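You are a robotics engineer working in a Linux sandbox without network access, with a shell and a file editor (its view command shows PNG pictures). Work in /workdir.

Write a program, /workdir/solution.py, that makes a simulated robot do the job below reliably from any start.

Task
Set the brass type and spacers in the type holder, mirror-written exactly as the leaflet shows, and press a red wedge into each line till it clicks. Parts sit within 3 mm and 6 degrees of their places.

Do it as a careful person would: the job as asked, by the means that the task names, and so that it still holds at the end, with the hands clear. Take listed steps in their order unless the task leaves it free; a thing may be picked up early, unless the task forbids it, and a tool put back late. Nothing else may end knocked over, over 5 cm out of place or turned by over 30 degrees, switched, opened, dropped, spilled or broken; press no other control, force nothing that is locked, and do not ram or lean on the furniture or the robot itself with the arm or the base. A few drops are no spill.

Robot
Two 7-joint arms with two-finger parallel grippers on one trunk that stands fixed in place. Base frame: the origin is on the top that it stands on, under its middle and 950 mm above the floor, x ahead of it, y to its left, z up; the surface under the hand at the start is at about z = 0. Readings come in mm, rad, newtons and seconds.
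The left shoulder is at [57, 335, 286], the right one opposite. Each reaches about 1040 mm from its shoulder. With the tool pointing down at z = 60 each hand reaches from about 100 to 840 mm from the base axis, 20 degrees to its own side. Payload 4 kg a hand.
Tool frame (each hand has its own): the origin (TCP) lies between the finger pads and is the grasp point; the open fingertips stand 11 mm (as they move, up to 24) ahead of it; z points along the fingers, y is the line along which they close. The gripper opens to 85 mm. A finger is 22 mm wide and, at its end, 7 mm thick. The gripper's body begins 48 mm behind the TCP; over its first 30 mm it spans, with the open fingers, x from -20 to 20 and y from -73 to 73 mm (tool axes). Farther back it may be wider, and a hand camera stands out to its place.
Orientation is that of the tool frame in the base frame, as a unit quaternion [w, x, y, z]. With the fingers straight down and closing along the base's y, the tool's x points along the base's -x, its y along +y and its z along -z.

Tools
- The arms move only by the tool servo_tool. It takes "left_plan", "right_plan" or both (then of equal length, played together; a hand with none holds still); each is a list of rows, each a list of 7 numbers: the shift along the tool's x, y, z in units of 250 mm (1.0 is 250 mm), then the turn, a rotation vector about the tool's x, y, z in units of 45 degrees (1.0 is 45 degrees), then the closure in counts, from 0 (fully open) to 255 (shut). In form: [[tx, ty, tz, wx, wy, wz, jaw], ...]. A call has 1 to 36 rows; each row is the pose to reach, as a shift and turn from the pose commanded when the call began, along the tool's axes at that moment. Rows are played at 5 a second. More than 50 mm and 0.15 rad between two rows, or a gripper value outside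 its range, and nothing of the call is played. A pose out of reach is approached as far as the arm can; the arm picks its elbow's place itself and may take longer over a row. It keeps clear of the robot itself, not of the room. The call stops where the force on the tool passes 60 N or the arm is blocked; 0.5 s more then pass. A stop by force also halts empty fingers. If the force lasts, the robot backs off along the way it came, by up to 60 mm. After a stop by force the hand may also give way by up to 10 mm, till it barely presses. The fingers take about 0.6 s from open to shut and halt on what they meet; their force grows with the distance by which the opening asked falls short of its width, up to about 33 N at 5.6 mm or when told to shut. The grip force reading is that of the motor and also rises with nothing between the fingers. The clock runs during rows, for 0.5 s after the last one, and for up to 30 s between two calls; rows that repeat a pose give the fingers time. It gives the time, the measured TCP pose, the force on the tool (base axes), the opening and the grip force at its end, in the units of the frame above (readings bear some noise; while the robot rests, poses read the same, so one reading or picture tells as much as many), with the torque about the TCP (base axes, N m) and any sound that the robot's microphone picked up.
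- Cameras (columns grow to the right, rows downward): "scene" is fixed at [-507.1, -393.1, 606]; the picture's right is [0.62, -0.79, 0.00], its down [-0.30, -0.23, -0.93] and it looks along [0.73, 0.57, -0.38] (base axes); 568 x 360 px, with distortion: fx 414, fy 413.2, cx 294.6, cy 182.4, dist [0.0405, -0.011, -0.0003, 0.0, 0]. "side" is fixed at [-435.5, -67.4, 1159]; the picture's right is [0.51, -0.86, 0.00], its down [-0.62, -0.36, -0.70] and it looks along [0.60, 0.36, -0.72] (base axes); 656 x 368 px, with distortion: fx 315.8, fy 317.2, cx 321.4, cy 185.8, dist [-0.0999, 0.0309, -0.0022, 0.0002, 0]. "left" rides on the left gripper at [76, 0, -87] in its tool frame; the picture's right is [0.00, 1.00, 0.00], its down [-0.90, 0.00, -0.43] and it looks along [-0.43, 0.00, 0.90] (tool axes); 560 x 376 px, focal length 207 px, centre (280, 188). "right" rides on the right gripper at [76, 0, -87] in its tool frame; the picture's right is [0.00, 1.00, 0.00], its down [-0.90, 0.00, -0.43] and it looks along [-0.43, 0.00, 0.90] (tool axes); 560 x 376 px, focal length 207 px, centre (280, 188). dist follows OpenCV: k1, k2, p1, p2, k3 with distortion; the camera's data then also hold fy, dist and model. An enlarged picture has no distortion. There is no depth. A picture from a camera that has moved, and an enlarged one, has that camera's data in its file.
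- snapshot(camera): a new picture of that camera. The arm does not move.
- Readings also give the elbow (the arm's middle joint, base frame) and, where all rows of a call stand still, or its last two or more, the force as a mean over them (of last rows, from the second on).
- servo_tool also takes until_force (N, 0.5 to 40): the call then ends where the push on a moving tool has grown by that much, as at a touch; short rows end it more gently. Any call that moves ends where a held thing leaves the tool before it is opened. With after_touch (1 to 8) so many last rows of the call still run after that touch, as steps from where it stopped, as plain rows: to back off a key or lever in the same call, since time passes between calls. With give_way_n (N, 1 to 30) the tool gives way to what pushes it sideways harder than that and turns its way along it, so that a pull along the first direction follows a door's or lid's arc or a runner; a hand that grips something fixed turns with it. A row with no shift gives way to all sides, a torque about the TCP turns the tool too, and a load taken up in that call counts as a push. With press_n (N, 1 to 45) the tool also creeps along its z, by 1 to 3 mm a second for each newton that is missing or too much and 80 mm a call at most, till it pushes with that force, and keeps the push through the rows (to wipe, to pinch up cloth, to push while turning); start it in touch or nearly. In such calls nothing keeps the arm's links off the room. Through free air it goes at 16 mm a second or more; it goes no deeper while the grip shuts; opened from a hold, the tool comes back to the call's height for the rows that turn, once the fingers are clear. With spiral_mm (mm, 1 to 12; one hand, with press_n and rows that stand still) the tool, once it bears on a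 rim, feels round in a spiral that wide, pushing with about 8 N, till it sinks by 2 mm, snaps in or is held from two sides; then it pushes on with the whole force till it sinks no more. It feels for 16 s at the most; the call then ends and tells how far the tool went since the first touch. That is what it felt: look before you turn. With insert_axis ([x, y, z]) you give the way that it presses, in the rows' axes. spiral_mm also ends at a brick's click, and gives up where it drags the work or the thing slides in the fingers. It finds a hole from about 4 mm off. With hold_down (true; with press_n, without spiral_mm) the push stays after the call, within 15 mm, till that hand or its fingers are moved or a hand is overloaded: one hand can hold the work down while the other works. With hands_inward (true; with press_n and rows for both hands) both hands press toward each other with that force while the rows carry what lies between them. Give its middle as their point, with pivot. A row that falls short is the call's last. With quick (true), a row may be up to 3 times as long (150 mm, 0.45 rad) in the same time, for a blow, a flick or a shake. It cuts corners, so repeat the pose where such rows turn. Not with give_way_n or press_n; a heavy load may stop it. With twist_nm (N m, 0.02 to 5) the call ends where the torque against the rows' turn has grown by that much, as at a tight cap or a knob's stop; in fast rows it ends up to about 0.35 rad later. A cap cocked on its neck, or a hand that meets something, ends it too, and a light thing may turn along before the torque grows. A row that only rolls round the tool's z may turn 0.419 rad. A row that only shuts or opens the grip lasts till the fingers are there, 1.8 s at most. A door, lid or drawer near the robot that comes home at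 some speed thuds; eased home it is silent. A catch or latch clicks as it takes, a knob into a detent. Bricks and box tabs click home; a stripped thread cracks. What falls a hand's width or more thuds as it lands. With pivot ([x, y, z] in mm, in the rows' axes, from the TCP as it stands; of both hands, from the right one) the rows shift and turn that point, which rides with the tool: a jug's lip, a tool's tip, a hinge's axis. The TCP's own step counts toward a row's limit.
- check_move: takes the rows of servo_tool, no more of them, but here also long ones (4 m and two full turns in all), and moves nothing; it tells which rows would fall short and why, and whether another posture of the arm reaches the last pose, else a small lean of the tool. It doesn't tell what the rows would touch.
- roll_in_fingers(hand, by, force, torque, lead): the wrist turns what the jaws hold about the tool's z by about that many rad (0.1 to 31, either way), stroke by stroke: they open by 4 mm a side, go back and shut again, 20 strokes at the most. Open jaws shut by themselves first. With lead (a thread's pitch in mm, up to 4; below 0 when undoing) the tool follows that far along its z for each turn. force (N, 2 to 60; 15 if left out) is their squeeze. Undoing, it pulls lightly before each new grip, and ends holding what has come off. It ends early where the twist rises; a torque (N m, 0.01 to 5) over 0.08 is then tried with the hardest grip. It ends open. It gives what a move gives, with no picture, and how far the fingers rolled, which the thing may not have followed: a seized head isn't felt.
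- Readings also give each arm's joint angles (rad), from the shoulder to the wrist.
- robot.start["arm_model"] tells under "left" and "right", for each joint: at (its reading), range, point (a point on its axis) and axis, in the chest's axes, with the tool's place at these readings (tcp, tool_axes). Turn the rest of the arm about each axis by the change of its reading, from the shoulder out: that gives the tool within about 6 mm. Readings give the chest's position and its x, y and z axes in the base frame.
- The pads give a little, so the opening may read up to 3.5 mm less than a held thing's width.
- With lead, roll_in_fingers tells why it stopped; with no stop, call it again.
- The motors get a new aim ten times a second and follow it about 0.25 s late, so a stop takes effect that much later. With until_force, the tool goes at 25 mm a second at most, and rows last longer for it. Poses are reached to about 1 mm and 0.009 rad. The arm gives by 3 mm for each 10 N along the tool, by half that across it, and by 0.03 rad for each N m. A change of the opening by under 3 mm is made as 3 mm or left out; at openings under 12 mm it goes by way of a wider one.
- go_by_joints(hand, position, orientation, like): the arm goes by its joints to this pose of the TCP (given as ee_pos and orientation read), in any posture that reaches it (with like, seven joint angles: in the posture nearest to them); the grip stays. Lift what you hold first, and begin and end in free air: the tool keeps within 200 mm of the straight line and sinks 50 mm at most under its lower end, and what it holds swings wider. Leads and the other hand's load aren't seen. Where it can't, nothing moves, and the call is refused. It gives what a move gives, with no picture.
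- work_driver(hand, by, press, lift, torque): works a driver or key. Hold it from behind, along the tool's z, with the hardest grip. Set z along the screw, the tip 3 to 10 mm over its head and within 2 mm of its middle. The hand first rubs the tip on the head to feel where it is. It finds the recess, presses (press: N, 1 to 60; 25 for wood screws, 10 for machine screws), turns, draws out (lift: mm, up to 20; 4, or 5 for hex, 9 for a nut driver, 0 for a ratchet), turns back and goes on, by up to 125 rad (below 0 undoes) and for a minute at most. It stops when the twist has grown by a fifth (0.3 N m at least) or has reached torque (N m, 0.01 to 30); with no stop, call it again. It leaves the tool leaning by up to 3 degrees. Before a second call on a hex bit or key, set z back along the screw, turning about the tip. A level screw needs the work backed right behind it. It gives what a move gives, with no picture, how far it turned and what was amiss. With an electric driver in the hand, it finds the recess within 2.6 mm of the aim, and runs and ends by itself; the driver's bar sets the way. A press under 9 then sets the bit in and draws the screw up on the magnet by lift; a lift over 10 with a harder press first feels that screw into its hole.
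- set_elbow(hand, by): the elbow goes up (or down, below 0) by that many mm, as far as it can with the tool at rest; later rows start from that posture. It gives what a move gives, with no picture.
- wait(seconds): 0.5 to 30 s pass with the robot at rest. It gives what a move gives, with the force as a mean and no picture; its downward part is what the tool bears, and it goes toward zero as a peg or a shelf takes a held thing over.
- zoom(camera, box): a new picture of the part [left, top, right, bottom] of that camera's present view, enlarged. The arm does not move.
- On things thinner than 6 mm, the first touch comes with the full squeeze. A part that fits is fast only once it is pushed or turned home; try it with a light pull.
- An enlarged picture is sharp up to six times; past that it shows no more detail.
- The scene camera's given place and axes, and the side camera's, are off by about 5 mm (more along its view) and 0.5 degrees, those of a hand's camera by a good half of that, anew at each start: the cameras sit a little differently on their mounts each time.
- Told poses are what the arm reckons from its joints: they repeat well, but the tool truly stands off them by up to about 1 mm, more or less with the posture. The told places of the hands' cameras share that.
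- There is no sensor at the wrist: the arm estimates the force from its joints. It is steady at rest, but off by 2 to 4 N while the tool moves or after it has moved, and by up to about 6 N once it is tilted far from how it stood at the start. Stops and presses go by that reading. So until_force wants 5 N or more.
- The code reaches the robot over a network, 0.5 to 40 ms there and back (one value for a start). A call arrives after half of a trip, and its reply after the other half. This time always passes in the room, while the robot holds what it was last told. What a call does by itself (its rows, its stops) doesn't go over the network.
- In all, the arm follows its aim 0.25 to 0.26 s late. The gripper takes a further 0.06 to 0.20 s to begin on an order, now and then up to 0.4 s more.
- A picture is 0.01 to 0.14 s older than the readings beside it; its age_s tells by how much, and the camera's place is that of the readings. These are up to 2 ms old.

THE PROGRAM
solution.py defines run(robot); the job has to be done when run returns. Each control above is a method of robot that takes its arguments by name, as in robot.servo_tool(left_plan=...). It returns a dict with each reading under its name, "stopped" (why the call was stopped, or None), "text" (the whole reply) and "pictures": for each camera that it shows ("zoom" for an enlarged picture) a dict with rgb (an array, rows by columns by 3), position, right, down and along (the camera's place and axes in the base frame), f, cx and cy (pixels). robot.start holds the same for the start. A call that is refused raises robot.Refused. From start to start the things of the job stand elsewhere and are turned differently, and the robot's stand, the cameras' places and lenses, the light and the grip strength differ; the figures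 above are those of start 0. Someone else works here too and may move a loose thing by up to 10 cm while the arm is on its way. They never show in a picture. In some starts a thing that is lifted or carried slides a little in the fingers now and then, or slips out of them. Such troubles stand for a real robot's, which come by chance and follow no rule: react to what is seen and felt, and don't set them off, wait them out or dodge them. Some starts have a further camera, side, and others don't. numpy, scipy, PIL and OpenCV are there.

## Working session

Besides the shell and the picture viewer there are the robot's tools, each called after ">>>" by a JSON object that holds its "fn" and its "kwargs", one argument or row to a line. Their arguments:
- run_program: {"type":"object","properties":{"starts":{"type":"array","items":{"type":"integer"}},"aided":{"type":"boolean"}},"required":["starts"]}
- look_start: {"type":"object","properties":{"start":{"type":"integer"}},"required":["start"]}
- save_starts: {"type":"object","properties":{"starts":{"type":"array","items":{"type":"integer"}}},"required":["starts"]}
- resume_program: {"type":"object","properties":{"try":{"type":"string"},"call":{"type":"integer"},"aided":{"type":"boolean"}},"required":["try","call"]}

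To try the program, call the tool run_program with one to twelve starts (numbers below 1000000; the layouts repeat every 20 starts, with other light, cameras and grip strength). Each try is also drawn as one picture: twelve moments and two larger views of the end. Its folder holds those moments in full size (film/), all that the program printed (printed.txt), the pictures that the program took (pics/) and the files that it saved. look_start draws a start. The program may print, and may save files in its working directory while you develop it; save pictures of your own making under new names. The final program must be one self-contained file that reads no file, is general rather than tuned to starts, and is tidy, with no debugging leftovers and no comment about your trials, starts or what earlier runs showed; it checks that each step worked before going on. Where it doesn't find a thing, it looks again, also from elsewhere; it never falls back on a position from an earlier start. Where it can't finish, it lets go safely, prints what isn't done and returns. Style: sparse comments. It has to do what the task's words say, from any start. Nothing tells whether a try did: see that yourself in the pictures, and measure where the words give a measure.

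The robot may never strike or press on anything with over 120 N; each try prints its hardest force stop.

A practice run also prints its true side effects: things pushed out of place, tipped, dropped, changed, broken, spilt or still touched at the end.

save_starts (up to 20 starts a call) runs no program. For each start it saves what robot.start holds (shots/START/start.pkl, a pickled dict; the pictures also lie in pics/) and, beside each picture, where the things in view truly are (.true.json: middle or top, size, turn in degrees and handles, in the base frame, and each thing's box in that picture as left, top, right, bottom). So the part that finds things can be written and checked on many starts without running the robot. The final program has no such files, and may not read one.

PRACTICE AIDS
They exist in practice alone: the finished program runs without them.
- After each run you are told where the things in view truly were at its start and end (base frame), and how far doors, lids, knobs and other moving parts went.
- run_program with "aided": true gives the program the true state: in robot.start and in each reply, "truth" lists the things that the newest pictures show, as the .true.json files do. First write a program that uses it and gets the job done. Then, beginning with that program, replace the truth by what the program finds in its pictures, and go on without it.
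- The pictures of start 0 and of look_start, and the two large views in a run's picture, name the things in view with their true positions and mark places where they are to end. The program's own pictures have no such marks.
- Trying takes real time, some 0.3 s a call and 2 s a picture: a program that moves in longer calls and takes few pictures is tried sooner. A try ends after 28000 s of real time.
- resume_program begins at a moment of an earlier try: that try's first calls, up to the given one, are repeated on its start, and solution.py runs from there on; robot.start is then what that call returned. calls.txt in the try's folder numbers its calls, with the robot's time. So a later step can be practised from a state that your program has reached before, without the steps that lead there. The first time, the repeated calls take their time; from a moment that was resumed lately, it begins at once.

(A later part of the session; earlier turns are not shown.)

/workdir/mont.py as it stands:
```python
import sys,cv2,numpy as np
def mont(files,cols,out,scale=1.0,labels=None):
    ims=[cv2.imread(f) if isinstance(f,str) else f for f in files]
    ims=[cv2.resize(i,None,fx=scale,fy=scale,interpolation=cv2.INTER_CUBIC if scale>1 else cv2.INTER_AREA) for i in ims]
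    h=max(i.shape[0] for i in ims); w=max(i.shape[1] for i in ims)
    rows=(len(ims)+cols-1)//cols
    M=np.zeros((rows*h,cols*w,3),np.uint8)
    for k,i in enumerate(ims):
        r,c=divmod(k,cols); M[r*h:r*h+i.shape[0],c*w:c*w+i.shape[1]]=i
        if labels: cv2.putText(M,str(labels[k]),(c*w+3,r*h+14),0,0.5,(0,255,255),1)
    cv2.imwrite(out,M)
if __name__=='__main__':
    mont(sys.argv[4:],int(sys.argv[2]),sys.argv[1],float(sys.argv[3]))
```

```bash
cd /workdir && cat dev/p3.py dev/p4.py dev/dbg.py
```

```text
class Holder:
    """The holder and the pieces set in it, about its base's middle: x toward the plain end, y toward the first line."""

    name, colour, glyph, half = "holder", None, None, np.array([92.5, 44, 12.5])
    TOP, FLOOR, END, LANES, LANE = 25.0, 17.5, 80.5, (24.0, -24.0), 10.8

    def __init__(self):
        self.lines = [], []
        self.channels = [rectangle(-self.END, self.END, y - self.LANE, y + self.LANE, self.TOP) for y in self.LANES]
        self.strip = rectangle(-89.6, -82.75, -38, 38, self.TOP)
        self.corners = np.vstack([rectangle(-92.5, 92.5, -44, 44, z) for z in (0, self.TOP)])
        rims = strokes([e for corners in self.channels for e in loop(corners)], 2.0, 1.0)
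        paint = strokes(loop(self.strip), 2.0, 1.0)
        self.marks = (*(np.concatenate(pair) for pair in zip(rims, paint)), np.vstack([np.cross(EZ, rims[1]), 0 * paint[1]]))
        walls = [(0, 0, 92.5, 13.2), (0, 39.4, 92.5, 4.6), (0, -39.4, 92.5, 4.6), (86.5, 0, 6, 44), (-86.5, 0, 6, 44)]
        self.frame = [(Pose([x, y, self.TOP / 2]), np.array([a, b, self.TOP / 2])) for x, y, a, b in walls]
        self.frame.append((Pose([0, 0, self.FLOOR / 2]), np.array([92.5, 44, self.FLOOR / 2])))

    @property
    def pieces(self):
        return [*self.lines[0], *self.lines[1]]

    @property
    def boxes(self):
        return self.frame + [piece.box for piece in self.pieces]

    @property
    def skin(self):
        top = grid(np.linspace(-92, 92, 47), np.linspace(-43, 43, 23), self.TOP).reshape(-1, 3)
        return np.vstack([top] + [piece.pose(piece.shape.skin) for piece in self.pieces])

    def filled_to(self, line):
        return min((piece.pose.p[0] - piece.shape.half[0] for piece in self.lines[line]), default=99)

    def outline(self, eye):
        points, bare = self.marks[0], np.ones(len(self.marks[0]), bool)
        for line, y in enumerate(self.LANES):
            end = self.filled_to(line) - 4
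            bare &= (np.abs(points[:, 1] - y) > 12) | (points[:, 0] < max(end, -82))
        parts = [[part[bare] for part in self.marks]]
        for piece in self.pieces:
            points, along, lengths, dark = piece.shape.outline(eye - piece.pose.p)
            top = points[:, 2] > piece.shape.half[2] - 0.1
            parts.append([points[top] + piece.pose.p, along[top], 0.25 * lengths[top], dark[top]])
        return [np.concatenate(part) for part in zip(*parts)]

    def slot(self, shape, line):
        """Where the line's next piece goes."""
        start = min(self.END, self.filled_to(line))
        x = (start - self.END) / 2 if shape.name == "wedge" else start - shape.half[0]
        return Pose([x, self.LANES[line], self.FLOOR + shape.half[2]])

    def slack(self, line):
        """By how much the line could be pushed together."""
        return max(0.0, self.END - sum(2 * piece.shape.half[0] for piece in self.lines[line]) - self.filled_to(line))

    def add(self, shape, line, x):
        """Notes a piece as set at x, and those before it as pushed along by it."""
        pieces = self.lines[line]
        pieces.append(Piece(shape, Pose([x, self.LANES[line], self.FLOOR + shape.half[2] - 1.4 * (shape.name == "wedge")])))
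        pieces[-1].sure = True
        widths = np.array([2 * piece.shape.half[0] for piece in pieces])
        packed = self.END - np.cumsum(widths) + widths / 2
        gaps = np.clip(packed - [piece.pose.p[0] for piece in pieces], 0, None)
        for piece, x in zip(pieces, packed - np.minimum.accumulate(gaps[::-1])[::-1]):
            piece.pose.p[0] = x


def spot_holder(holder, view, centre, half, yaws=range(0, 360, 4)):
    """The holder's rough pose and likeness, from a top view of it with the pieces set so far."""
    step = 2.0
    drawing = np.full((97, 97, 3), 130, np.float32)
    paints = [(c, (30, 30, 30)) for c in holder.channels] + [(holder.strip, (150, 25, 25))]
    for piece in holder.pieces:
        paints.append((piece.corners[:4], {"brass": (125, 95, 45), "grey": (140, 140, 140), "red": (150, 25, 25)}[piece.shape.colour]))
    for corners, colour in paints:
        cv2.fillPoly(drawing, [np.int32(16 * (corners[:, :2] / step + 48))], colour, shift=4)
    mask = cv2.fillPoly(np.zeros((97, 97), np.float32), [np.int32(holder.corners[:4, :2] / step + 48)], 1)
    xs, ys = (np.arange(c - h - 96, c + h + 97, step) for c, h in zip(centre, half))
    points = grid(xs, ys, holder.TOP)
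    mix = np.float32([[0.3, 0.5, 0.2], [1.5, -1.5, 0]])
    photo = cv2.transform(np.where(view.sees(points)[..., None], view.sample(view.rgb, points), np.float32(100)), mix)
    drawing = cv2.GaussianBlur(cv2.transform(drawing, mix), (0, 0), 0.8)
    best = (-1.0, None)
    for yaw in yaws:
        turn = cv2.getRotationMatrix2D((48, 48), -yaw, 1)
        pattern, where = cv2.warpAffine(drawing, turn, (97, 97)), np.round(cv2.warpAffine(mask, turn, (97, 97)))
        likeness = np.nan_to_num(cv2.matchTemplate(photo, pattern, cv2.TM_CCOEFF_NORMED, mask=where), posinf=0, neginf=0)
        row, col = np.unravel_index(np.where(likeness <= 1, likeness, 0).argmax(), likeness.shape)
        if likeness[row, col] > best[0]:
            best = likeness[row, col], Pose([xs[col + 48], ys[row + 48], 0], about(EZ, yaw))
    return best


def calibrate(views, holder):
    """Finds how the camera truly sits on the hand, and the holder's pose, from views all round it."""
    spots = [spot_holder(holder.shape, view, holder.pose.p[:2], (20, 20), [holder.pose.yaw])[1].p for view in views]
    A = np.vstack([np.c_[np.eye(2), -view.told.R[:2, :2]] for view in views])
    rough = np.linalg.lstsq(A, np.concatenate([spot[:2] for spot in spots]), rcond=None)[0]
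    holder.pose, mount = Pose([*rough[:2], 0], about(EZ, holder.pose.yaw)), Pose([*rough[2:], 0])
    stiffness = np.array([4, 4, 6, 0.008, 0.008, 0.008, 1e3, 1e3, 0.1, 0.002, 0.002, 1e3]) ** -2.0
    for reach in (4, 4, 3, 2, 1.2, 0.8, 0.6, 0.6):
        state = np.r_[mount.p, turn_of(mount.R), holder.pose.p * EZ, np.cross(EZ, holder.pose.R[:, 2])]
        A, b = np.diag(stiffness), -stiffness * state
        for view in views:
            view.pose = view.told * mount
            points, normal, offset, clarity, lengths = holder.evidence(view, reach, ())
            weight = lengths * clarity ** 2 / (1 + (2 * offset / reach) ** 2)
            J = np.c_[-normal @ view.pose.R, -np.cross(points - view.pose.p, normal) @ view.pose.R,
                      normal, np.cross(points - holder.pose.p, normal)]
            A, b = A + J.T @ (J * weight[:, None]), b + J.T @ (weight * offset)
        step = np.linalg.solve(A, b).reshape(4, 3)
        mount, holder.pose = mount * Pose(step[0], spin(step[1])), holder.pose.moved(step[2], step[3])
    for view in views:
        view.pose = view.told * mount
    holder.judge(views)
    return mount


# ---------------------------------------------------------------- moving

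DOWN = np.diag([-1.0, 1.0, -1.0])
TIP, WRIST, UPPER_ARM, FOREARM = 24.0, 333.5, 420.8, 314.3
CAMERA = Pose([76, 0, -87 - TIP], np.array([[0, 1, 0], [-0.902, 0, -0.432], [-0.432, 0, 0.902]]).T)


def hand_at(p, yaw, tilt=0.0):
    """A fingertip pose; yaw 0 has the camera toward the robot, and a tilt above 0 raises the camera."""
    return Pose(p, about(EZ, yaw) @ DOWN @ about(EY, tilt))


def hand_boxes(gap):
    """The fingers, their links, the gripper's body, the wrist and the camera about the fingertips' middle."""
    parts = [(0, side * (gap + inner + outer) / 2, x, (outer - inner) / 2, low, high) for side in (-1, 1)
             for x, inner, outer, low, high in ((11, 0, 8, 0, 24), (11, 0, 15, 24, 40), (14, 4, 34, 40, 58), (20, -4, 48, 58, 72))]
    parts += [(0, 0, 22, 70, 72, 102), (0, 0, 48, 48, 102, 380), (50, 0, 50, 50, 98, 160)]
    return [(Pose([x, y, -(low + high) / 2]), np.array([wide, deep, (high - low) / 2])) for x, y, wide, deep, low, high in parts]


class Arm:
    """One arm; its poses are those of the point between the fingertips."""

    def __init__(self, robot, side):
        self.robot, self.side = robot, side
        self.sign = 1 if side == "left" else -1
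        self.shoulder = np.array([57.0, 335 * self.sign, 286])
        self.lens = robot.start["pictures"][side]
        self.mount, self.balance, self.jaw, self.clicked = Pose(), 1.0, 0, False
        self.note(robot.start)

    def note(self, reply, aim=None):
        """Takes in the readings, and keeps track of the pose commanded, from which rows count."""
        w, x, y, z = reply[self.side + "_orientation"]
        self.pose = Pose(reply[self.side + "_ee_pos"], Rotation.from_quat([x, y, z, w]).as_matrix()) * Pose(TIP * EZ)
        if aim is None or reply["stopped"] or self.miss(aim) > 3:
            aim = self.pose
        self.aim = aim.moved(0.15 * (self.pose.p - aim.p), 0.15 * turn_of(self.pose.R @ aim.R.T))
        self.gap, self.joints = reply[self.side + "_grip_width"], np.degrees(reply[self.side + "_joint angles"])
        self.elbow, self.stopped = reply[self.side + "_elbow"], reply.get("stopped")
        self.listen(reply)
        self.force = np.array(reply[self.side + "_ft_force"])

    def listen(self, reply):
        sounds = [line for line in reply.get("text", "").splitlines() if line.startswith("heard")]
        self.clicked |= any("snap" in sound or "click" in sound for sound in sounds)

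    def twist(self, pose):
        """How far the hand is wound up from the end of its last joint's travel, in degrees."""
        return self.sign * (pose.yaw - bearing(pose(-WRIST * EZ) - self.shoulder)) % 360

    def highest_elbow(self, pose):
        arm = pose(-WRIST * EZ) - self.shoulder
        span, way = np.linalg.norm(arm), unit(arm)
        ahead = min((UPPER_ARM ** 2 - FOREARM ** 2 + span ** 2) / (2 * span), UPPER_ARM)
        return self.shoulder + ahead * way + np.sqrt(UPPER_ARM ** 2 - ahead ** 2) * unit(EZ - way[2] * way)

    def strain(self, pose, spare=0.0):
        """How awkward a pose is for the arm; endless if it is out of reach."""
        wrist = pose(-WRIST * EZ)
        forearm = unit(wrist - self.highest_elbow(pose))
        hinge, bend = np.cross(forearm, pose.R[:, 2]) @ pose.R, np.degrees(np.arccos(forearm @ pose.R[:, 2]))
        simple = 180 - self.twist(pose)
        roll = max(abs(simple), abs(simple + wrap(self.sign * (bearing(hinge * [1, -1, 0]) - 90) - simple)))
        if not 250 + spare < np.linalg.norm(wrist - self.shoulder) < 724 - spare or bend > 107 or roll > 166:
            return np.inf
        return 0.08 * max(0, roll - 90) + 0.2 * max(0, roll - 140) + 0.5 * max(0, 22 - bend)

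    def reaches(self, pose, spare=0.0):
        return self.strain(pose, spare) < np.inf

    def path(self, goals, step, start=None):
        """Poses along straight lines through the goals, turning the way that the last joint allows."""
        at, path = start or self.aim, []
        wound = self.twist(at)
        wound += 360 * round((180 - self.joints[6] - wound) / 360)
        for goal in goals:
            swing = wrap(bearing(goal(-WRIST * EZ) - self.shoulder) - bearing(at(-WRIST * EZ) - self.shoulder))
            end = wound + wrap(self.twist(goal) - wound) if abs(wrap(goal.yaw - at.yaw)) < 5 else self.twist(goal)
            turn = self.sign * (end - wound) + swing
            a, b = (turn_of(about(EZ, -pose.yaw) @ pose.R @ DOWN) for pose in (at, goal))
            angle = np.hypot(np.radians(turn), np.linalg.norm(b - a))
            n = int(max((np.linalg.norm(goal.p - at.p) + TIP * np.linalg.norm(b - a)) / step, angle / 0.135)) + 1
            path += [Pose(at.p + k * (goal.p - at.p), about(EZ, at.yaw + k * turn) @ spin(a + k * (b - a)) @ DOWN)
                     for k in np.arange(1, n + 1) / n]
            at, wound = goal, end
        return path

    def move(self, *goals, gap=None, step=40.0, rest=0, **options):
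        """Goes through the goals; tells whether it went all the way."""
        if gap is not None:
            self.jaw = float(np.clip(255 * (1 - gap / 85.2), 0, 255))
        path = self.path(goals, step) or [self.aim]
        path += path[-1:] * rest
        while path:
            origin, rows = (self.aim * Pose(-TIP * EZ)).inv(), []
            while path and len(rows) < 36:
                row = origin * path[0] * Pose(-TIP * EZ)
                if angle_of(row.R) > 170:
                    break
                rows.append([*map(float, row.p / 250), *map(float, turn_of(row.R) / (np.pi / 4)), self.jaw])
                aim = path.pop(0)
            self.note(self.robot.servo_tool(**{self.side + "_plan": rows}, **options), aim)
            if self.stopped or self.miss(aim) > 6 and "press_n" not in options:
                return False
        return True

    def miss(self, goal):
        return np.linalg.norm(goal.p - self.pose.p) + 0.5 * angle_of(goal.R @ self.pose.R.T)

    @property
    def wrist_flipped(self):
        return abs(self.joints[4]) > 100 or self.joints[5] < 0

    def raise_elbow(self):
        if self.highest_elbow(self.pose)[2] - self.elbow[2] > 45:
            with suppress(self.robot.Refused):
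                self.note(self.robot.set_elbow(hand=self.side, by=200))

    def unwind(self, goal):
        """Goes by the joints to a goal in free air, into the plain posture with the elbow up."""
        tcp = goal * Pose(-TIP * EZ)
        x, y, z, w = Rotation.from_matrix(tcp.R).as_quat().tolist()
        like = np.radians([-bearing(tcp.p - self.shoulder), 10, 0, 95, 0, 75, 180 - self.twist(goal)])
        with suppress(self.robot.Refused):
            self.note(self.robot.go_by_joints(hand=self.side, position=tcp.p.tolist(), orientation=[w, x, y, z], like=like.tolist()))

    def picture(self, points):
        """An enlarged view that takes in the points."""
        size = np.array(self.lens["rgb"].shape[1::-1])
        q = (self.pose * CAMERA * self.mount).inv()(points)
        uv = [self.lens["cx"], self.lens["cy"]] + self.lens["f"] * q[:, :2] / np.maximum(q[:, 2:], 1)
        low, high = np.clip(uv.min(0), 0, size), np.clip(uv.max(0), 0, size)
        half = max(*(high - low) / size, 1 / 6) * size / 2
        mid = np.clip((low + high) / 2, half, size - half)
        reply = self.robot.zoom(camera=self.side, box=[*map(float, mid - half), *map(float, mid + half)])
        self.listen(reply)
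        view = View(reply["pictures"]["zoom"], self.mount, self.balance)
        hand = self.pose * Pose((TIP - np.interp(self.gap, [22, 45, 85], [24, 22, 11])) * -EZ)
        view.screens = [(hand * pose, half + 1) for pose, half in hand_boxes(self.gap)[:8]]
        return view


# ---------------------------------------------------------------- planning

FLIP = np.diag([1.0, -1.0, -1.0])


class Grip:
    """A hand pose in a piece's frame; the fingers close along the y of the axes and come from their z."""

    def __init__(self, shape, axes, corner, depth, tilt, cost=0.0, spare=8.0):
        half, lean = np.abs(axes.T) @ shape.half, FLIP @ about(EY, tilt)
        lowest = [corner, 0, half[2] - depth]
        hand = Pose(lowest - 11 * lean[:, 0] * (1 if tilt <= 0 else -1), lean)
        face = hand.inv()(grid(*[np.linspace(-0.95, 0.95, 20)] * 2).reshape(-1, 3)[:, [0, 2, 1]] * half)
        pad = (np.abs(face[:, 0]) < 11) & (face[:, 2] < 0)
        self.area = 4 * half[0] * half[2] * pad.mean()
        off_middle = abs(hand(face[pad])[:, 0].mean()) if pad.any() else 0
        self.hand, self.width = Pose(R=axes) * hand, np.ptp(shape.corners @ axes[:, 1])
        self.gap = self.width + spare
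        self.cost = cost + 400 / (min(self.area, 170) + 1) + 0.03 * depth + 0.3 * off_middle + 0.12 * abs(tilt) + 8 - spare


def setting_grips(shape):
    """Grips that leave the side toward the line's last piece free."""
    for tilt in (0, -8, -15, 10):
        for depth in (9.5, 8, 6.5):
            edge = min(11, shape.half[0] - 1.2 - (depth + 1) * np.tan(np.radians(max(0, -tilt))))
            for spare in (8, 5):
                yield Grip(shape, np.eye(3), edge - (tilt > 0) * 22 * np.cos(np.radians(tilt)), depth, tilt, spare=spare)


def free_grips(shape, axes, tilts, cost=0.0):
    x, _, z = np.abs(axes.T) @ shape.half
    for tilt in tilts:
        side = 1 if tilt <= 0 else -1
        for corner in np.arange(x - 4, 24, 4) if abs(tilt) < 25 else x - np.arange(0, 9, 2):
            for depth in 2 * z - np.arange(2, 2 * z - 4, 2.5):
                for spare in (9, 5):
                    grip = Grip(shape, axes, side * corner, depth, tilt, cost + 6 * abs(axes[2, 1]), spare)
                    if grip.area > 35:
                        yield grip


def axes_for(up):
    return [Q for Q in QUARTER_TURNS if Q[:, 2] @ up > 0.9]


def turning_grips(shape, up):
    """Grips that can bring a lying piece a quarter turn nearer to standing, each with the new up."""
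    for axes in axes_for(up):
        for side, tilts in ((1, (-35, -40)), (-1, (50, 55))):
            new_up = side * axes[:, 0]
            if new_up[2] > 0.9 or up[2] < -0.9 and abs(new_up[0]) > 0.9:
                yield from ((grip, new_up) for grip in free_grips(shape, axes, tilts))


def distances(hand, gap, points, load=()):
    boxes = [*hand_boxes(gap), *load]
    centres, halves = np.array([pose.p for pose, _ in boxes]), np.array([half for _, half in boxes])
    margin = np.where(centres[:, 2] < -24, 3.0, 0.0)
    local = hand.inv()(points)
    local = local[(np.abs(local[:, :2]) < [125, 100]).all(1)]
    lowest = (hand(centres)[:, 2] - halves @ np.abs(hand.R[2]) - 2 * margin).min()
    return ((np.abs(local[:, None] - centres) - halves).max(2) - margin).min(1), lowest


class Scene:
    """What is known to stand on the table, and the moves that it leaves room for."""

    STAGES = (125, 15), (125, -30), (125, 55), (95, -5), (150, -5), (95, 40), (150, 35), (-95, -20), (-95, 30)

    def __init__(self, arm):
        self.arm, self.holder, self.anchor, self.loose = arm, None, None, []
        self.clutter, self.tall = np.zeros((2, 0, 3))

    def note_clutter(self, points, ways, covered):
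        """Keeps the edge points of the tray, the stamps and whatever else is no known piece."""
        keep = outside(points, [p.box for p in self.loose if p.clear or p.sure], 2.5) & (points[:, 2] > 9)
        keep &= outside(points, [self.holder.box], [10, 5, 70]) & covered(points)
        low, raised = points[keep & (points[:, 2] < 17)], keep & (points[:, 2] > 17)
        high = points[raised][corners_in(points[raised], ways[raised]) > 3]
        high = high[outside(high, [p.box for p in self.loose if p.clear or p.sure], 10)]
        high = high[cKDTree(high).query_ball_point(high, 16, return_length=True) > 25]
        tall, clutter = high[high[:, 2] > 42] + 12 * EZ, np.vstack([low * [1, 1, 0] + 12 * EZ, high])
        self.tall, self.clutter = (np.unique(np.round(np.vstack([old[~covered(old)], new]) / 2) * 2, axis=0)
                                   for old, new in ((self.tall, tall), (self.clutter, clutter)))

    def forget_clutter(self, piece):
        """Drops the points that turn out to be a piece's own."""
        self.clutter = self.clutter[outside(self.clutter, [piece.box], np.where(self.clutter[:, 2:] > 13, 8, 1.5))]
        self.tall = self.tall[outside(self.tall - 12 * EZ, [piece.box], 8)]

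    def solids(self, without=None):
        things = [self.holder, *(p for p in self.loose if p is not without)]
        return np.vstack([self.tall] + [thing.pose(thing.shape.skin) for thing in things])

    def among_tall_things(self, hand):
        """Whether the wrist or the camera leaves the open space over the holder and the tray."""
        spots = hand([[0, 0, -130], [0, 0, -380], [60, 0, -130]]) - [*self.anchor, 0]
        low, high = np.minimum(spots[:, 2], 300), spots[:, 2] > 330
        inside = (np.abs(spots[:, 0]) < 175 + 0.1 * low) & (spots[:, 1] < 65 + 0.2 * low) & (spots[:, 1] > -400 - 0.3 * low)
        return not (inside | high).all()

    def risk(self, pose, grip, solids, floor=0.0):
        """The cost of having the open hand round a piece at this pose."""
        hand = pose * grip.hand
        strain = max(self.arm.strain(hand), self.arm.strain(hand.moved(45 * EZ)))
        if strain == np.inf:
            return np.inf
        gaps, lowest = distances(hand, grip.gap, solids)
        room = gaps.min(initial=9)
        if room < 0.3 or lowest < floor + 1.2:
            return np.inf
        return (strain + 3 * max(0, 3 - room) + max(0, floor + 4 - lowest) + 40 * self.among_tall_things(hand)
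                + 1.5 * (distances(hand, grip.gap, self.clutter)[0] < 1).sum())

    def slot(self, shape, line):
        return self.holder.pose * self.holder.shape.slot(shape, line)

    def seated(self, piece, line):
        """Whether the piece stands the right way round in the line's next place."""
        off = self.slot(piece.shape, line).inv() * piece.pose
        x, y, z = off.p
        return (min(angle_of(off.R @ twin) for twin in piece.shape.twins) < 6 and -5 < x < 3 and abs(y) < 1.5
                and -2.5 < z < (7 if piece.name == "wedge" else 1.5))

    def usable(self, grips, slot):
        """Those of the grips that the arm can take at the slot, if possible away from the tall things."""
        grips = [grip for grip in grips if self.arm.reaches(slot * grip.hand, 3)]
        return [grip for grip in grips if not self.among_tall_things(slot * grip.hand)] or grips

    def free_spots(self, solids):
        things = np.vstack([solids, self.clutter])[:, :2]
        room = [np.linalg.norm(things - spot, axis=1).min() for spot in self.anchor + self.STAGES]
        return [self.anchor + self.STAGES[k] for k in sorted(range(len(room)), key=lambda k: -min(room[k], 30))]

    def stages(self, shape, up, usable, solids):
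        """Free places on the table for a piece with this side up, each with the cost of going on from there."""
        axes = axes_for(up)[0]
        onward = usable if up[2] > 0.9 else [grip for grip, _ in turning_grips(shape, up)]
        nominal = Pose([0, 0, np.abs(up) @ shape.half + RELIEF * (up[2] < -0.9 and bool(shape.glyph))], axes.T)
        onward = sorted((g for g in onward if distances(nominal * g.hand, g.gap, solids[:0])[1] > 1.5), key=lambda g: g.cost)[:2]
        found = []
        for k, spot in enumerate(self.free_spots(solids)[:3]):
            for yaw in range(0, 360, 15):
                pose = Pose([*spot, 0], about(EZ, yaw)) * nominal
                found.append((k + min((self.risk(pose, grip, solids) for grip in onward), default=np.inf), pose))
        return sorted((f for f in found if f[0] < np.inf), key=lambda f: f[0])

    def plan(self, piece, line, aside=False):
        """The next move for a piece: its pose, a grip, and a place on the table or None for its slot."""
        shape, solids = piece.shape, self.solids(piece)
        usable = self.usable(setting_grips(shape), self.slot(shape, line))
        options = []
        for twin in shape.twins:
            pose = piece.pose * Pose(R=twin)
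            up = pose.R.T @ squared(pose.R)[:, 2]
            if up[2] < 0.9:
                options += [(25 + grip.cost + 50 * (up[2] < -0.9), pose, grip, new_up) for grip, new_up in turning_grips(shape, up)]
            elif not aside:
                options += [(grip.cost, pose, grip, None) for grip in usable]
            if twin is shape.twins[0]:
                options += [(45 + 15 * (up[2] < 0.9) + 50 * (up[2] < -0.9) + grip.cost, pose, grip, up) for axes in axes_for(up)
                            for grip in free_grips(shape, axes, (0, -15, 15, -28, 28))]
        stages, best = {}, (np.inf, None, None, None)
        for cost, pose, grip, up in sorted(options, key=lambda option: option[0]):
            if cost >= best[0]:
                break
            cost += self.risk(pose, grip, solids, max(0.0, piece.bottom))
            if cost < best[0] and up is None:
                best = cost, pose, grip, None
            elif cost < best[0]:
                key = tuple(np.round(up))
                if key not in stages:
                    stages[key] = self.stages(shape, np.round(up), usable, solids)
                for onward, goal in stages[key]:
                    if cost + onward >= best[0]:
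                        break
                    total = cost + onward + self.risk(goal, grip, solids)
                    if total < best[0]:
                        best = total, pose, grip, goal
        log('plan', piece.name, best[0], best[2] and (sp(best[2].hand), round(best[2].area), float(best[2].gap)), best[3] and sp(best[3]))
        return best[1:] if best[2] else None


import pickle as _pickle, time as _time, traceback as _tb
np.set_printoptions(precision=2, suppress=True, linewidth=250)
_log = open('log.txt', 'a'); _t0 = _time.time(); _count = [0]
def log(*a):
    _log.write('[%d %.0f] ' % (_count[0], _time.time() - _t0) + ' '.join('%.2f' % b if isinstance(b, (float, np.floating)) else str(b) for b in a) + '\n'); _log.flush()
def keep(name, thing):
    _pickle.dump(thing, open(name + '.pkl', 'wb'))
def pack(views):
    return [v.raw for v in views]
_view_init = View.__init__
def _init(self, picture, mount, balance=1.0):
    _view_init(self, picture, mount, balance); self.raw = dict(picture=picture, mount=(mount.p, mount.R), balance=balance, call=_count[0])
View.__init__ = _init
_picture = Arm.picture
def _pic(self, points):
    v = _picture(self, points); v.raw.update(screens=[(p.p, p.R, h) for p, h in v.screens], hand=(self.pose.p, self.pose.R), gap=self.gap)
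    keep('view%04d' % _count[0], v.raw); return v
Arm.picture = _pic
class Spy:
    def __init__(self, robot):
        self._r = robot; self.start = dict(robot.start); self.Refused = robot.Refused
        if 'left' not in self.start.get('pictures', {}):
            r = robot.snapshot(camera='left'); _count[0] += 1
            self.start['pictures'] = dict(left=r['pictures']['left'], right=r['pictures']['left'])
            if 'left_ee_pos' not in self.start: self.start.update({k: v for k, v in robot.wait(seconds=0.5).items() if k != 'pictures'}); _count[0] += 1
    def __getattr__(self, name):
        def call(**kw):
            _count[0] += 1; r = getattr(self._r, name)(**kw)
            if 'left_ee_pos' in r:
                odd = [l for l in r['text'].split('\n') if not l.startswith(('left_', 'right_', 'chest', 'head pan', 'clock', 'truth', 'left joints', 'right joints')) and 'joints allow' not in l]
                with open('moves.txt', 'a') as f: f.write(f"{_count[0]} {name} {len(kw.get('left_plan', []))} t {r['clock']} p {r['left_ee_pos']} F {r['left_ft_force']} w {r['left_grip_width']} j {r['left_joint angles']} el {r['left_elbow']} {odd or ''}\n")
                if odd and name == 'servo_tool' and not any('as much as was asked' in l for l in odd): log('TEXT', odd)
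            return r
        return call

def show(p): return f'{p.name} sc {p.score:.0f} m {p.match:.2f} at {np.round(p.pose.p,1)} up {np.round(p.pose.R[2],1)} lean {p.lean:.0f} low {p.corners[:,2].min():.1f} yaw {wrap(p.pose.yaw):.0f}'
def sp(P): return f'{np.round(P.p,2)} {np.round(np.degrees(turn_of(P.R)),1)}'
def snapshot(job):
    S = job.scene; f = lambda p: (p.name, p.pose.p.copy(), p.pose.R.copy(), p.score, p.match, p.sure)
    return dict(call=_count[0], mount=(job.arm.mount.p, job.arm.mount.R), balance=job.arm.balance, jaw=job.arm.jaw, anchor=S.anchor,
         holder=(S.holder.pose.p, S.holder.pose.R), loose=[f(p) for p in S.loose], lines=[[f(p) for p in l] for l in job.forme.lines], clutter=S.clutter, tall=S.tall, give=job.pad_give)
def save_state(job, tag):
    keep('state_%s_%04d' % (tag, _count[0]), snapshot(job))
def load_state(job, d):
    def g(t):
        p = Piece(SHAPES[t[0]], Pose(t[1], t[2])); p.score, p.match, p.sure = t[3:]; return p
    S = job.scene; _count[0] += d['call']; job.arm.mount = Pose(*d['mount']); job.arm.balance = d['balance']; job.arm.jaw = d['jaw']; S.anchor = d['anchor']
    S.holder = Piece(job.forme, Pose(*d['holder'])); S.loose = [g(t) for t in d['loose']]; job.forme.lines = tuple([g(t) for t in l] for l in d['lines']); S.clutter, S.tall = d['clutter'], d['tall']; job.pad_give = d.get('give', [])
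_run = run
def run(robot):
    try: _run(Spy(robot))
    except Exception: log(_tb.format_exc()); print('CRASH')
```

```bash
cd /workdir && cat dev/p2.py && cat lib.py holds.py; ls runs | tail -12
```

```text
PATCH = grid(np.arange(-15, 16) * 0.7, np.arange(-15, 16) * 0.7)


def letter_patterns():
    keys, golds, faces = [], [], []
    for name in LETTERS:
        shape = SHAPES[name]
        ink = cv2.GaussianBlur(shape.ink.astype(np.float32), (0, 0), 5)
        for angle in range(0, 360, 10):
            spots = (PATCH @ about(EZ, angle)).reshape(-1, 3)
            face = (np.abs(spots[:, 0]) < shape.half[0] - 0.3) & (np.abs(spots[:, 1]) < 9.8)
            col, row = np.clip(spots[:, :2] * 10 + 150.5, 0, 299).astype(int).T
            keys.append((shape, angle))
            golds.append(unit(face * (ink[row, col][face].mean() - ink[row, col])))
            faces.append(face)
    return keys, np.float32(golds).T, np.float32(faces).T


PATTERNS = letter_patterns()


def read_letters(views, frame):
    """The likeliest letters whose raised faces lie in the frame's plane, near its origin."""
    keys, golds, faces = PATTERNS
    steps = np.arange(-21, 22) * 0.7
    points = frame(grid(steps, steps))
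    patches = [view.sample(view.rgb, points) @ np.float32([1, 0, -0.8])
               for view in views if view.sees(points[6::30, 6::30]).all()]
    if not patches:
        return []
    patch = np.mean([p / (p.std() + 5) for p in patches], 0)
    windows = np.lib.stride_tricks.sliding_window_view(patch, PATCH.shape[:2]).reshape(169, -1)
    spread = np.sqrt(np.maximum(windows ** 2 @ faces - (windows @ faces) ** 2 / faces.sum(0), 1))
    likeness = windows @ golds / spread
    guesses, best = [], likeness.max(0)
    for k in np.argsort(-best)[:12]:
        (shape, angle), at = keys[k], likeness[:, k].argmax()
        if best[k] > max(0.62, best.max() - 0.08) and all(g.shape is not shape for g in guesses):
            middle = [0.7 * (at % 13 - 6), 0.7 * (at // 13 - 6), -RELIEF - shape.half[2]]
            guesses.append(Piece(shape, frame * Pose(middle, about(EZ, angle))))
    return guesses[:2]


def postures(colour):
    """Each way in which a piece of this colour can stand square to a frame, and its half sizes."""
    for shape in SHAPES.values():
        seen = set()
        for R in QUARTER_TURNS if shape.colour == colour else ():
            key = R.tobytes() if shape.glyph else frozenset(map(tuple, np.round(shape.corners @ R.T, 2)))
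            if key not in seen:
                seen.add(key)
                yield shape, R, np.abs(R) @ shape.half


POSTURES = {colour: list(postures(colour)) for colour in ("brass", "grey", "red")}


def off_support(spot, screens):
    """How far a height is from the table, the tray's floor or the top of a box near that spot."""
    tops = [pose.p[2] + half[2] for pose, half in screens if (np.abs(pose.inv()(spot)) < half + 10)[:2].all()]
    return min(abs(spot[2] - z) for z in (0, TRAY_FLOOR, *tops))


def merit(piece, screens=()):
    habit = 6 * (piece.shape.colour == "grey" and abs(piece.pose.R[2, 2]) > 0.72)
    afloat = off_support(np.r_[piece.pose.p[:2], piece.bottom], screens)
    return piece.score + habit - 8 * max(0.0, afloat - 0.8)


def blocks_under(frame, width, colour, screens):
    """Pieces that could have this blank rectangle as their top."""
    afloat = {}

    def misfit(half):
        if half[2] not in afloat:
            afloat[half[2]] = off_support(frame.p - 2 * half[2] * EZ, screens)
        return abs(2 * half[0] - width) + abs(2 * half[1] - BODY) + 0.7 * afloat[half[2]]

    ranked = sorted((p for p in POSTURES[colour] if not p[0].glyph or p[1][2, 2] < 1), key=lambda p: misfit(p[2]))
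    count, limit = {"red": (12, 9), "brass": (1, 6), "grey": (2, 6)}[colour]
    return [Piece(shape, frame * Pose(-half[2] * EZ, R)) for shape, R, half in ranked[:count] if misfit(half) < limit]


def identify(piece, views, screens=()):
    """The best of the pieces and postures that fill about the same box."""
    R = squared(piece.pose.R)
    own = np.abs(R.T @ piece.pose.R) @ piece.shape.half
    top = Pose(piece.pose.p + R[:, 2] * own[2], R)
    rivals = [Piece(shape, top * Pose(-half[2] * EZ, Q)).judge(views, screens)
              for shape, Q, half in POSTURES[piece.shape.colour]
              if (np.abs(half - own) < [0.8, 0.8, 1.1]).all() and not (piece.standing and piece.shape.glyph and Q[2, 2] < 1)]
    rivals.sort(key=lambda rival: -merit(rival, screens))
    rivals = [rival.fit(views, (1.0, 0.6, 0.5), screens) for rival in rivals[:6]]
    best = max([piece] * (piece.name in SHAPES) + rivals, key=lambda rival: merit(rival, screens))
    best.pose.R, best.views = max(best.pose.R @ best.shape.twins, key=lambda R: R[2, 2]), views
    return best


def overlap(a, b):
    """How deep two boxes reach into each other; below zero, about the gap between them."""
    (A, ha), (B, hb) = a, b
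    axes = np.vstack([A.R.T, B.R.T, np.cross(A.R.T[:, None], B.R.T[None]).reshape(9, 3)])
    axes = unit(axes[np.linalg.norm(axes, axis=1) > 0.05])
    return (np.abs(axes @ A.R) @ ha + np.abs(axes @ B.R) @ hb - np.abs(axes @ (A.p - B.p))).min()


def best_of(guesses, views, screens):
    free = (g for g in guesses if all(overlap(g.box, box) < 2 for box in screens))
    piece = max(free, key=lambda g: merit(g, screens), default=None)
    if piece and piece.match > 0.38 and min(piece.score, merit(piece, screens)) > 8:
        return identify(piece, views, screens)


def piece_under(views, frame, width, screens):
    views = [view for view in views if view.sees(frame.p)]
    colour = colour_at(views, frame(grid([-2, 0, 2], [-6, -3, 0, 3, 6]).reshape(-1, 3)))
    guesses = read_letters(views, frame * Pose(0.5 * RELIEF * EZ))
    if colour != "black":
        guesses += blocks_under(frame, width, colour, screens)
    return best_of([g.fit(views, (2.0, 1.2, 0.8), screens) for g in guesses], views, screens)


def box_turns():
    """Orientations that cover every way in which a box can lie."""
    turns = []
    for lean in np.linspace(0, 90, 8):
        span = 180 if lean == 90 else 360
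        for way in np.linspace(0, span, max(1, round(span * np.sin(np.radians(lean)) / 13)), endpoint=False):
            turns += [about(about(EZ, way) @ EX, lean) @ about(EZ, yaw) for yaw in np.arange(14) * 180 / 14]
    return np.array(turns)


TURNS = box_turns()
BLANKS = [Shape("blank", "red", 12, 21.3), SHAPES["thin"], SHAPES["wide"], *(Shape("blank", "brass", w, 21.5) for w in (9, 14, 18))]


def hunt(views, shape, spot, known):
    """Likely poses of a box of the shape's size that lies any way near the spot."""
    step, bins, reach, radius = 1.25, 12, 20, 17
    rank = np.arange(-reach - radius, reach + radius + 0.1, 0.5) * step
    near = np.arange(-15, 15.1, 1.5)
    places = np.vstack([grid(spot[0] + near, spot[1] + near, z).reshape(-1, 3) for z in spot[2] + near[2:-2] if z > 3])
    corners = shape.half * [[x, y, z] for x in (-1, 1) for y in (-1, 1) for z in (-1, 1)]
    points, along, lengths = strokes([(a, b) for a in corners for b in corners if (a < b).sum() == (a != b).sum() == 1], 5)
    sides = np.sign(points) * (np.abs(points) > shape.half - 1e-6)
    total = np.zeros((len(TURNS), len(places)), np.float32)
    for view in views:
        depth, axis = np.linalg.norm(spot - view.pose.p), unit(spot - view.pose.p)
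        right = unit(np.cross(view.pose.R[:, 1], axis))
        frame = Pose(spot, np.c_[right, np.cross(axis, right), axis])

        def cells(local, limit, size=step):
            spots = np.round(local[..., :2] * depth / (depth + local[..., 2:]) / size).astype(int)
            return np.moveaxis(spots.clip(-limit, limit) + limit, -1, 0)[::-1]

        field, explained = ridges(view, frame(grid(rank, rank)))[..., :2], np.zeros((len(rank),) * 2, np.uint8)
        for piece in known:
            edges = piece.pose(piece.shape.outline(piece.pose.inv()(view.pose.p))[0])
            explained[tuple(cells(frame.inv()(edges), len(rank) // 2, step / 2))] = 1
        field *= 1 - cv2.dilate(explained, np.ones((3, 3)))[..., None]
        maps = [np.clip(-field @ np.float32([np.cos(a), np.sin(a)]), 0, 0.8) for a in np.arange(bins) * 2 * np.pi / bins]
        maps = np.array([cv2.GaussianBlur(cv2.dilate(m, np.ones((3, 3))), (0, 0), 1.5)[::2, ::2] for m in maps])
        windows = np.lib.stride_tricks.sliding_window_view(maps - 0.5 * maps.mean(0), (2 * reach + 1,) * 2, (1, 2))
        R = TURNS.transpose(0, 2, 1) @ frame.R
        (row, col), way = cells(points @ R, radius), along @ R
        kind = np.round(np.arctan2(way[..., 1], way[..., 0]) * bins / np.pi).astype(int) % bins
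        weight = np.float32((sides * R[:, None, :, 2] < -0.05).any(2) * lengths * np.linalg.norm(way[..., :2], axis=2))
        score = sum(windows[kind[:, i], row[:, i], col[:, i]] * weight[:, i, None, None] for i in range(len(points)))
        row, col = cells(frame.inv()(places), reach)
        total += score[:, row, col] / weight.sum(1, keepdims=True)
    found = []
    for k in np.argsort(-total.max(1))[:200]:
        pose = Pose(places[total[k].argmax()], TURNS[k])
        if len(found) < 8 and all(np.linalg.norm(pose.p - other.p) > 4 or np.abs(np.diag(pose.R.T @ other.R)).min() < 0.96
                                  for other in found):
            found.append(pose)
    return found


def tumbled_piece(views, spot, known, screens):
    """A piece that lies near the spot at any slant."""
    views = sorted((view for view in views if view.sees(spot)), key=lambda view: view.pixel_size(spot))[:5]
    colour = colour_at(views, spot + grid([-4, 0, 4], [-4, 0, 4]).reshape(-1, 3))
    blanks = {"red": BLANKS[:1], "grey": BLANKS[1:3]}.get(colour, BLANKS[2:]) if len(views) > 1 else []
    blocks = [Piece(blank, pose).fit(views, (2.5, 1.8, 1.2, 0.8), screens)
              for blank in blanks for pose in hunt(views, blank, spot, known)]
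    guesses = []
    for block in sorted(blocks, key=lambda block: -merit(block, screens))[:2]:
        colour = colour_at(views, block.pose(grid([-2, 0, 2], [-3, 0, 3]).reshape(-1, 3)))
        if colour == "red":
            poses = [(shape, block.pose * Pose(R=Q)) for shape, Q, _ in POSTURES[colour]]
        elif colour == "grey" or block.name == "wide":
            poses = [(SHAPES[name], block.pose * Pose(R=about(EX, roll))) for name in ("wide", "thin") for roll in (0, 90)]
        else:
            poses = [(Shape("blank", "brass", width, 21.5), block.pose) for width in (8.8, 13, 14.5, 16, 17.5, 19)]
        guesses += [Piece(shape, pose).fit(views, (2.0, 1.2, 0.8, 0.6), screens) for shape, pose in poses if colour != "black"]
    return best_of(guesses, views, screens)


def apart(pieces, screens=()):
    kept = []
    for piece in sorted(pieces, key=lambda piece: -merit(piece, screens) - 10 * piece.sure):
        if all(overlap(piece.box, other.box) < 2 for other in kept):
            kept.append(piece)
    return kept


def outside(points, boxes, margin):
    keep = np.ones(len(points), bool)
    for pose, half in boxes:
        keep &= (np.abs(pose.inv()(points)) > half + margin).any(1)
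    return keep


def corners_in(points, ways):
    """For each edge point, how much edge crosses its direction nearby."""
    pairs = cKDTree(points * [1, 1, 1.3]).query_pairs(9, output_type="ndarray")
    across = np.sum(ways[pairs[:, 0]] * ways[pairs[:, 1]], 1) < -0.5
    return np.bincount(pairs[across].ravel(), minlength=len(points))


def find_pieces(views, centre, half, fixed=(), known=(), hints=(), top=37):
    """The pieces that the views show on a patch of the table, and edge points of other things."""
    screens = [box for thing in fixed for box in thing.boxes]
    slices, found = Slices(views, centre, half), list(known)
    for _, frame, width in slices.faces(np.arange(7.5, top, 1.5)):
        fresh = all(not p.clear or np.linalg.norm(p.pose.p[:2] - frame.p[:2]) > 11 for p in found)
        if fresh and outside(frame.p[None], screens, 3)[0] and off_support(frame.p - 17 * EZ, screens) < 12:
            found += filter(None, [piece_under(views, frame, width, screens)])
    found = apart(found, screens)
    points, ways = slices.cloud()
    clear = [piece for piece in found if piece.clear]
    solid = [(p.pose, p.shape.half + [0, 0, 20 * p.upright]) for p in clear]
    left = outside(points, [*solid, *screens], 3.5) & (points[:, 2] > 17)
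    left &= (points[:, 2] < 38) | (points[:, 2] < top) & ~outside(points, screens, [10, 10, 30])
    spots, weights, hints = points[left], corners_in(points[left], ways[left]), list(hints)
    while len(spots) and weights.max() > 7:
        near = np.linalg.norm(spots[:, :2] - spots[weights.argmax(), :2], axis=1) < 24
        hints.append(np.average(spots[near], 0, weights[near] + 1) - 6 * EZ)
        spots, weights = spots[~near], weights[~near]
    for spot in hints:
        if all(not p.clear or np.linalg.norm(p.pose.p[:2] - spot[:2]) > 9 for p in found):
            piece = tumbled_piece(views, spot, [*clear, *fixed], screens)
            found += [piece] if piece and merit(piece, screens) > 16 else []
    return apart(found, screens), (points, ways)
import sys,pickle,time,glob,os
os.environ['OPENBLAS_NUM_THREADS']='1'
for f in('p0','p1','p2','p3','p4','p5'):
    if os.path.exists(f'/workdir/dev/{f}.py'): exec(compile(open(f'/workdir/dev/{f}.py').read(),f'dev/{f}.py','exec'))
from mont import mont
cv2.setNumThreads(1)
np.set_printoptions(precision=2,suppress=True,linewidth=220)
def L(f): return pickle.load(open(f,'rb'))
def log(*a): print(*['%.2f'%b if isinstance(b,(float,np.floating)) else b for b in a])
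def unpack(raw,mount=None,balance=None):
    if isinstance(raw,list): return [unpack(r,mount,balance) for r in raw]
    v=View(raw['picture'],mount or Pose(*raw['mount']),raw['balance'] if balance is None else balance); v.raw=raw
    v.screens=[(Pose(p,R),h) for p,R,h in raw.get('screens',[])]; return v
def draw(v,things=(),boxes=(),k=1,col=(0,255,0)):
    I=np.ascontiguousarray(v.raw['picture']['rgb'][...,::-1]); I=cv2.resize(I,None,fx=k,fy=k,interpolation=cv2.INTER_CUBIC)
    for t in things:
        p=t.pose(t.shape.outline(t.pose.inv()(v.pose.p))[0]); p=p[v.sees(p)]
        for u in (v.pixels(p)+.5)*k-.5: cv2.circle(I,tuple(np.int32(u*16)),10,col,-1,cv2.LINE_AA,4)
    for P,h in boxes:
        c=P(np.vstack([rectangle(-h[0],h[0],-h[1],h[1],z) for z in(-h[2],h[2])])); u=np.int32((v.pixels(c)+.5)*k)
        for a,b in [(i,(i+1)%4) for i in range(4)]+[(4+i,4+(i+1)%4) for i in range(4)]+[(i,i+4) for i in range(4)]: cv2.line(I,tuple(u[a]),tuple(u[b]),(255,255,0),1)
    return I
def show(p): return f'{p.name:5s} sc {p.score:4.0f} m {p.match:.2f} at {np.round(p.pose.p,1)} up {np.round(p.pose.R[2],1)} lean {p.lean:.0f} low {p.corners[:,2].min():.1f} yaw {wrap(p.pose.yaw):.0f}'
def sp(P): return f'{np.round(P.p,2)} {np.round(np.degrees(turn_of(P.R)),1)}'
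def state(f):
    d=L(f) if isinstance(f,str) else f; g=lambda t: (lambda p:(setattr(p,'score',t[3]),setattr(p,'match',t[4]),setattr(p,'sure',t[5]),p)[-1])(Piece(SHAPES[t[0]],Pose(t[1],t[2])))
    arm=Arm.__new__(Arm); arm.sign=1; arm.shoulder=np.array([57.,335,286])
    S=Scene(arm); S.anchor=d['anchor']; S.holder=Piece(Holder(),Pose(*d['holder'])); S.loose=[g(t) for t in d['loose']]; S.holder.shape.lines=tuple([g(t) for t in l] for l in d['lines']); S.clutter,S.tall=d['clutter'],d['tall']; return S
def view(d,n): return unpack(L(f'{d}/view{n:04d}.pkl'))
import sys,re,numpy as np
for d in sys.argv[1:]:
    name='';print('##',d)
    for l in open(d+'/log.txt'):
        if ' plan ' in l: name=l.split()[3]
        m=re.search(r'hold (\S+) (\S+) \[(.*?)\] \[(.*?)\] across (\S+)',l)
        if m:
            p=np.array(m[3].split(),float); r=np.array(m[4].split(),float)
            if name!='wedge' and (np.linalg.norm(p)>2.5 or np.abs(r).max()>2.5 or float(m[1])<0.6 or float(m[5])>1.2): print(name,l.strip()[:110])
        elif re.search('LOST|MISHAP|TRAVEL|TEXT|holder [0-9]|Error',l) and 'snap' not in l: print(l.strip()[:150])
011_start13
011_start14
011_start15
011_start19
011_start2
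011_start8
012_start22
012_start28
012_start33
012_start34
012_start35
012_start39
```

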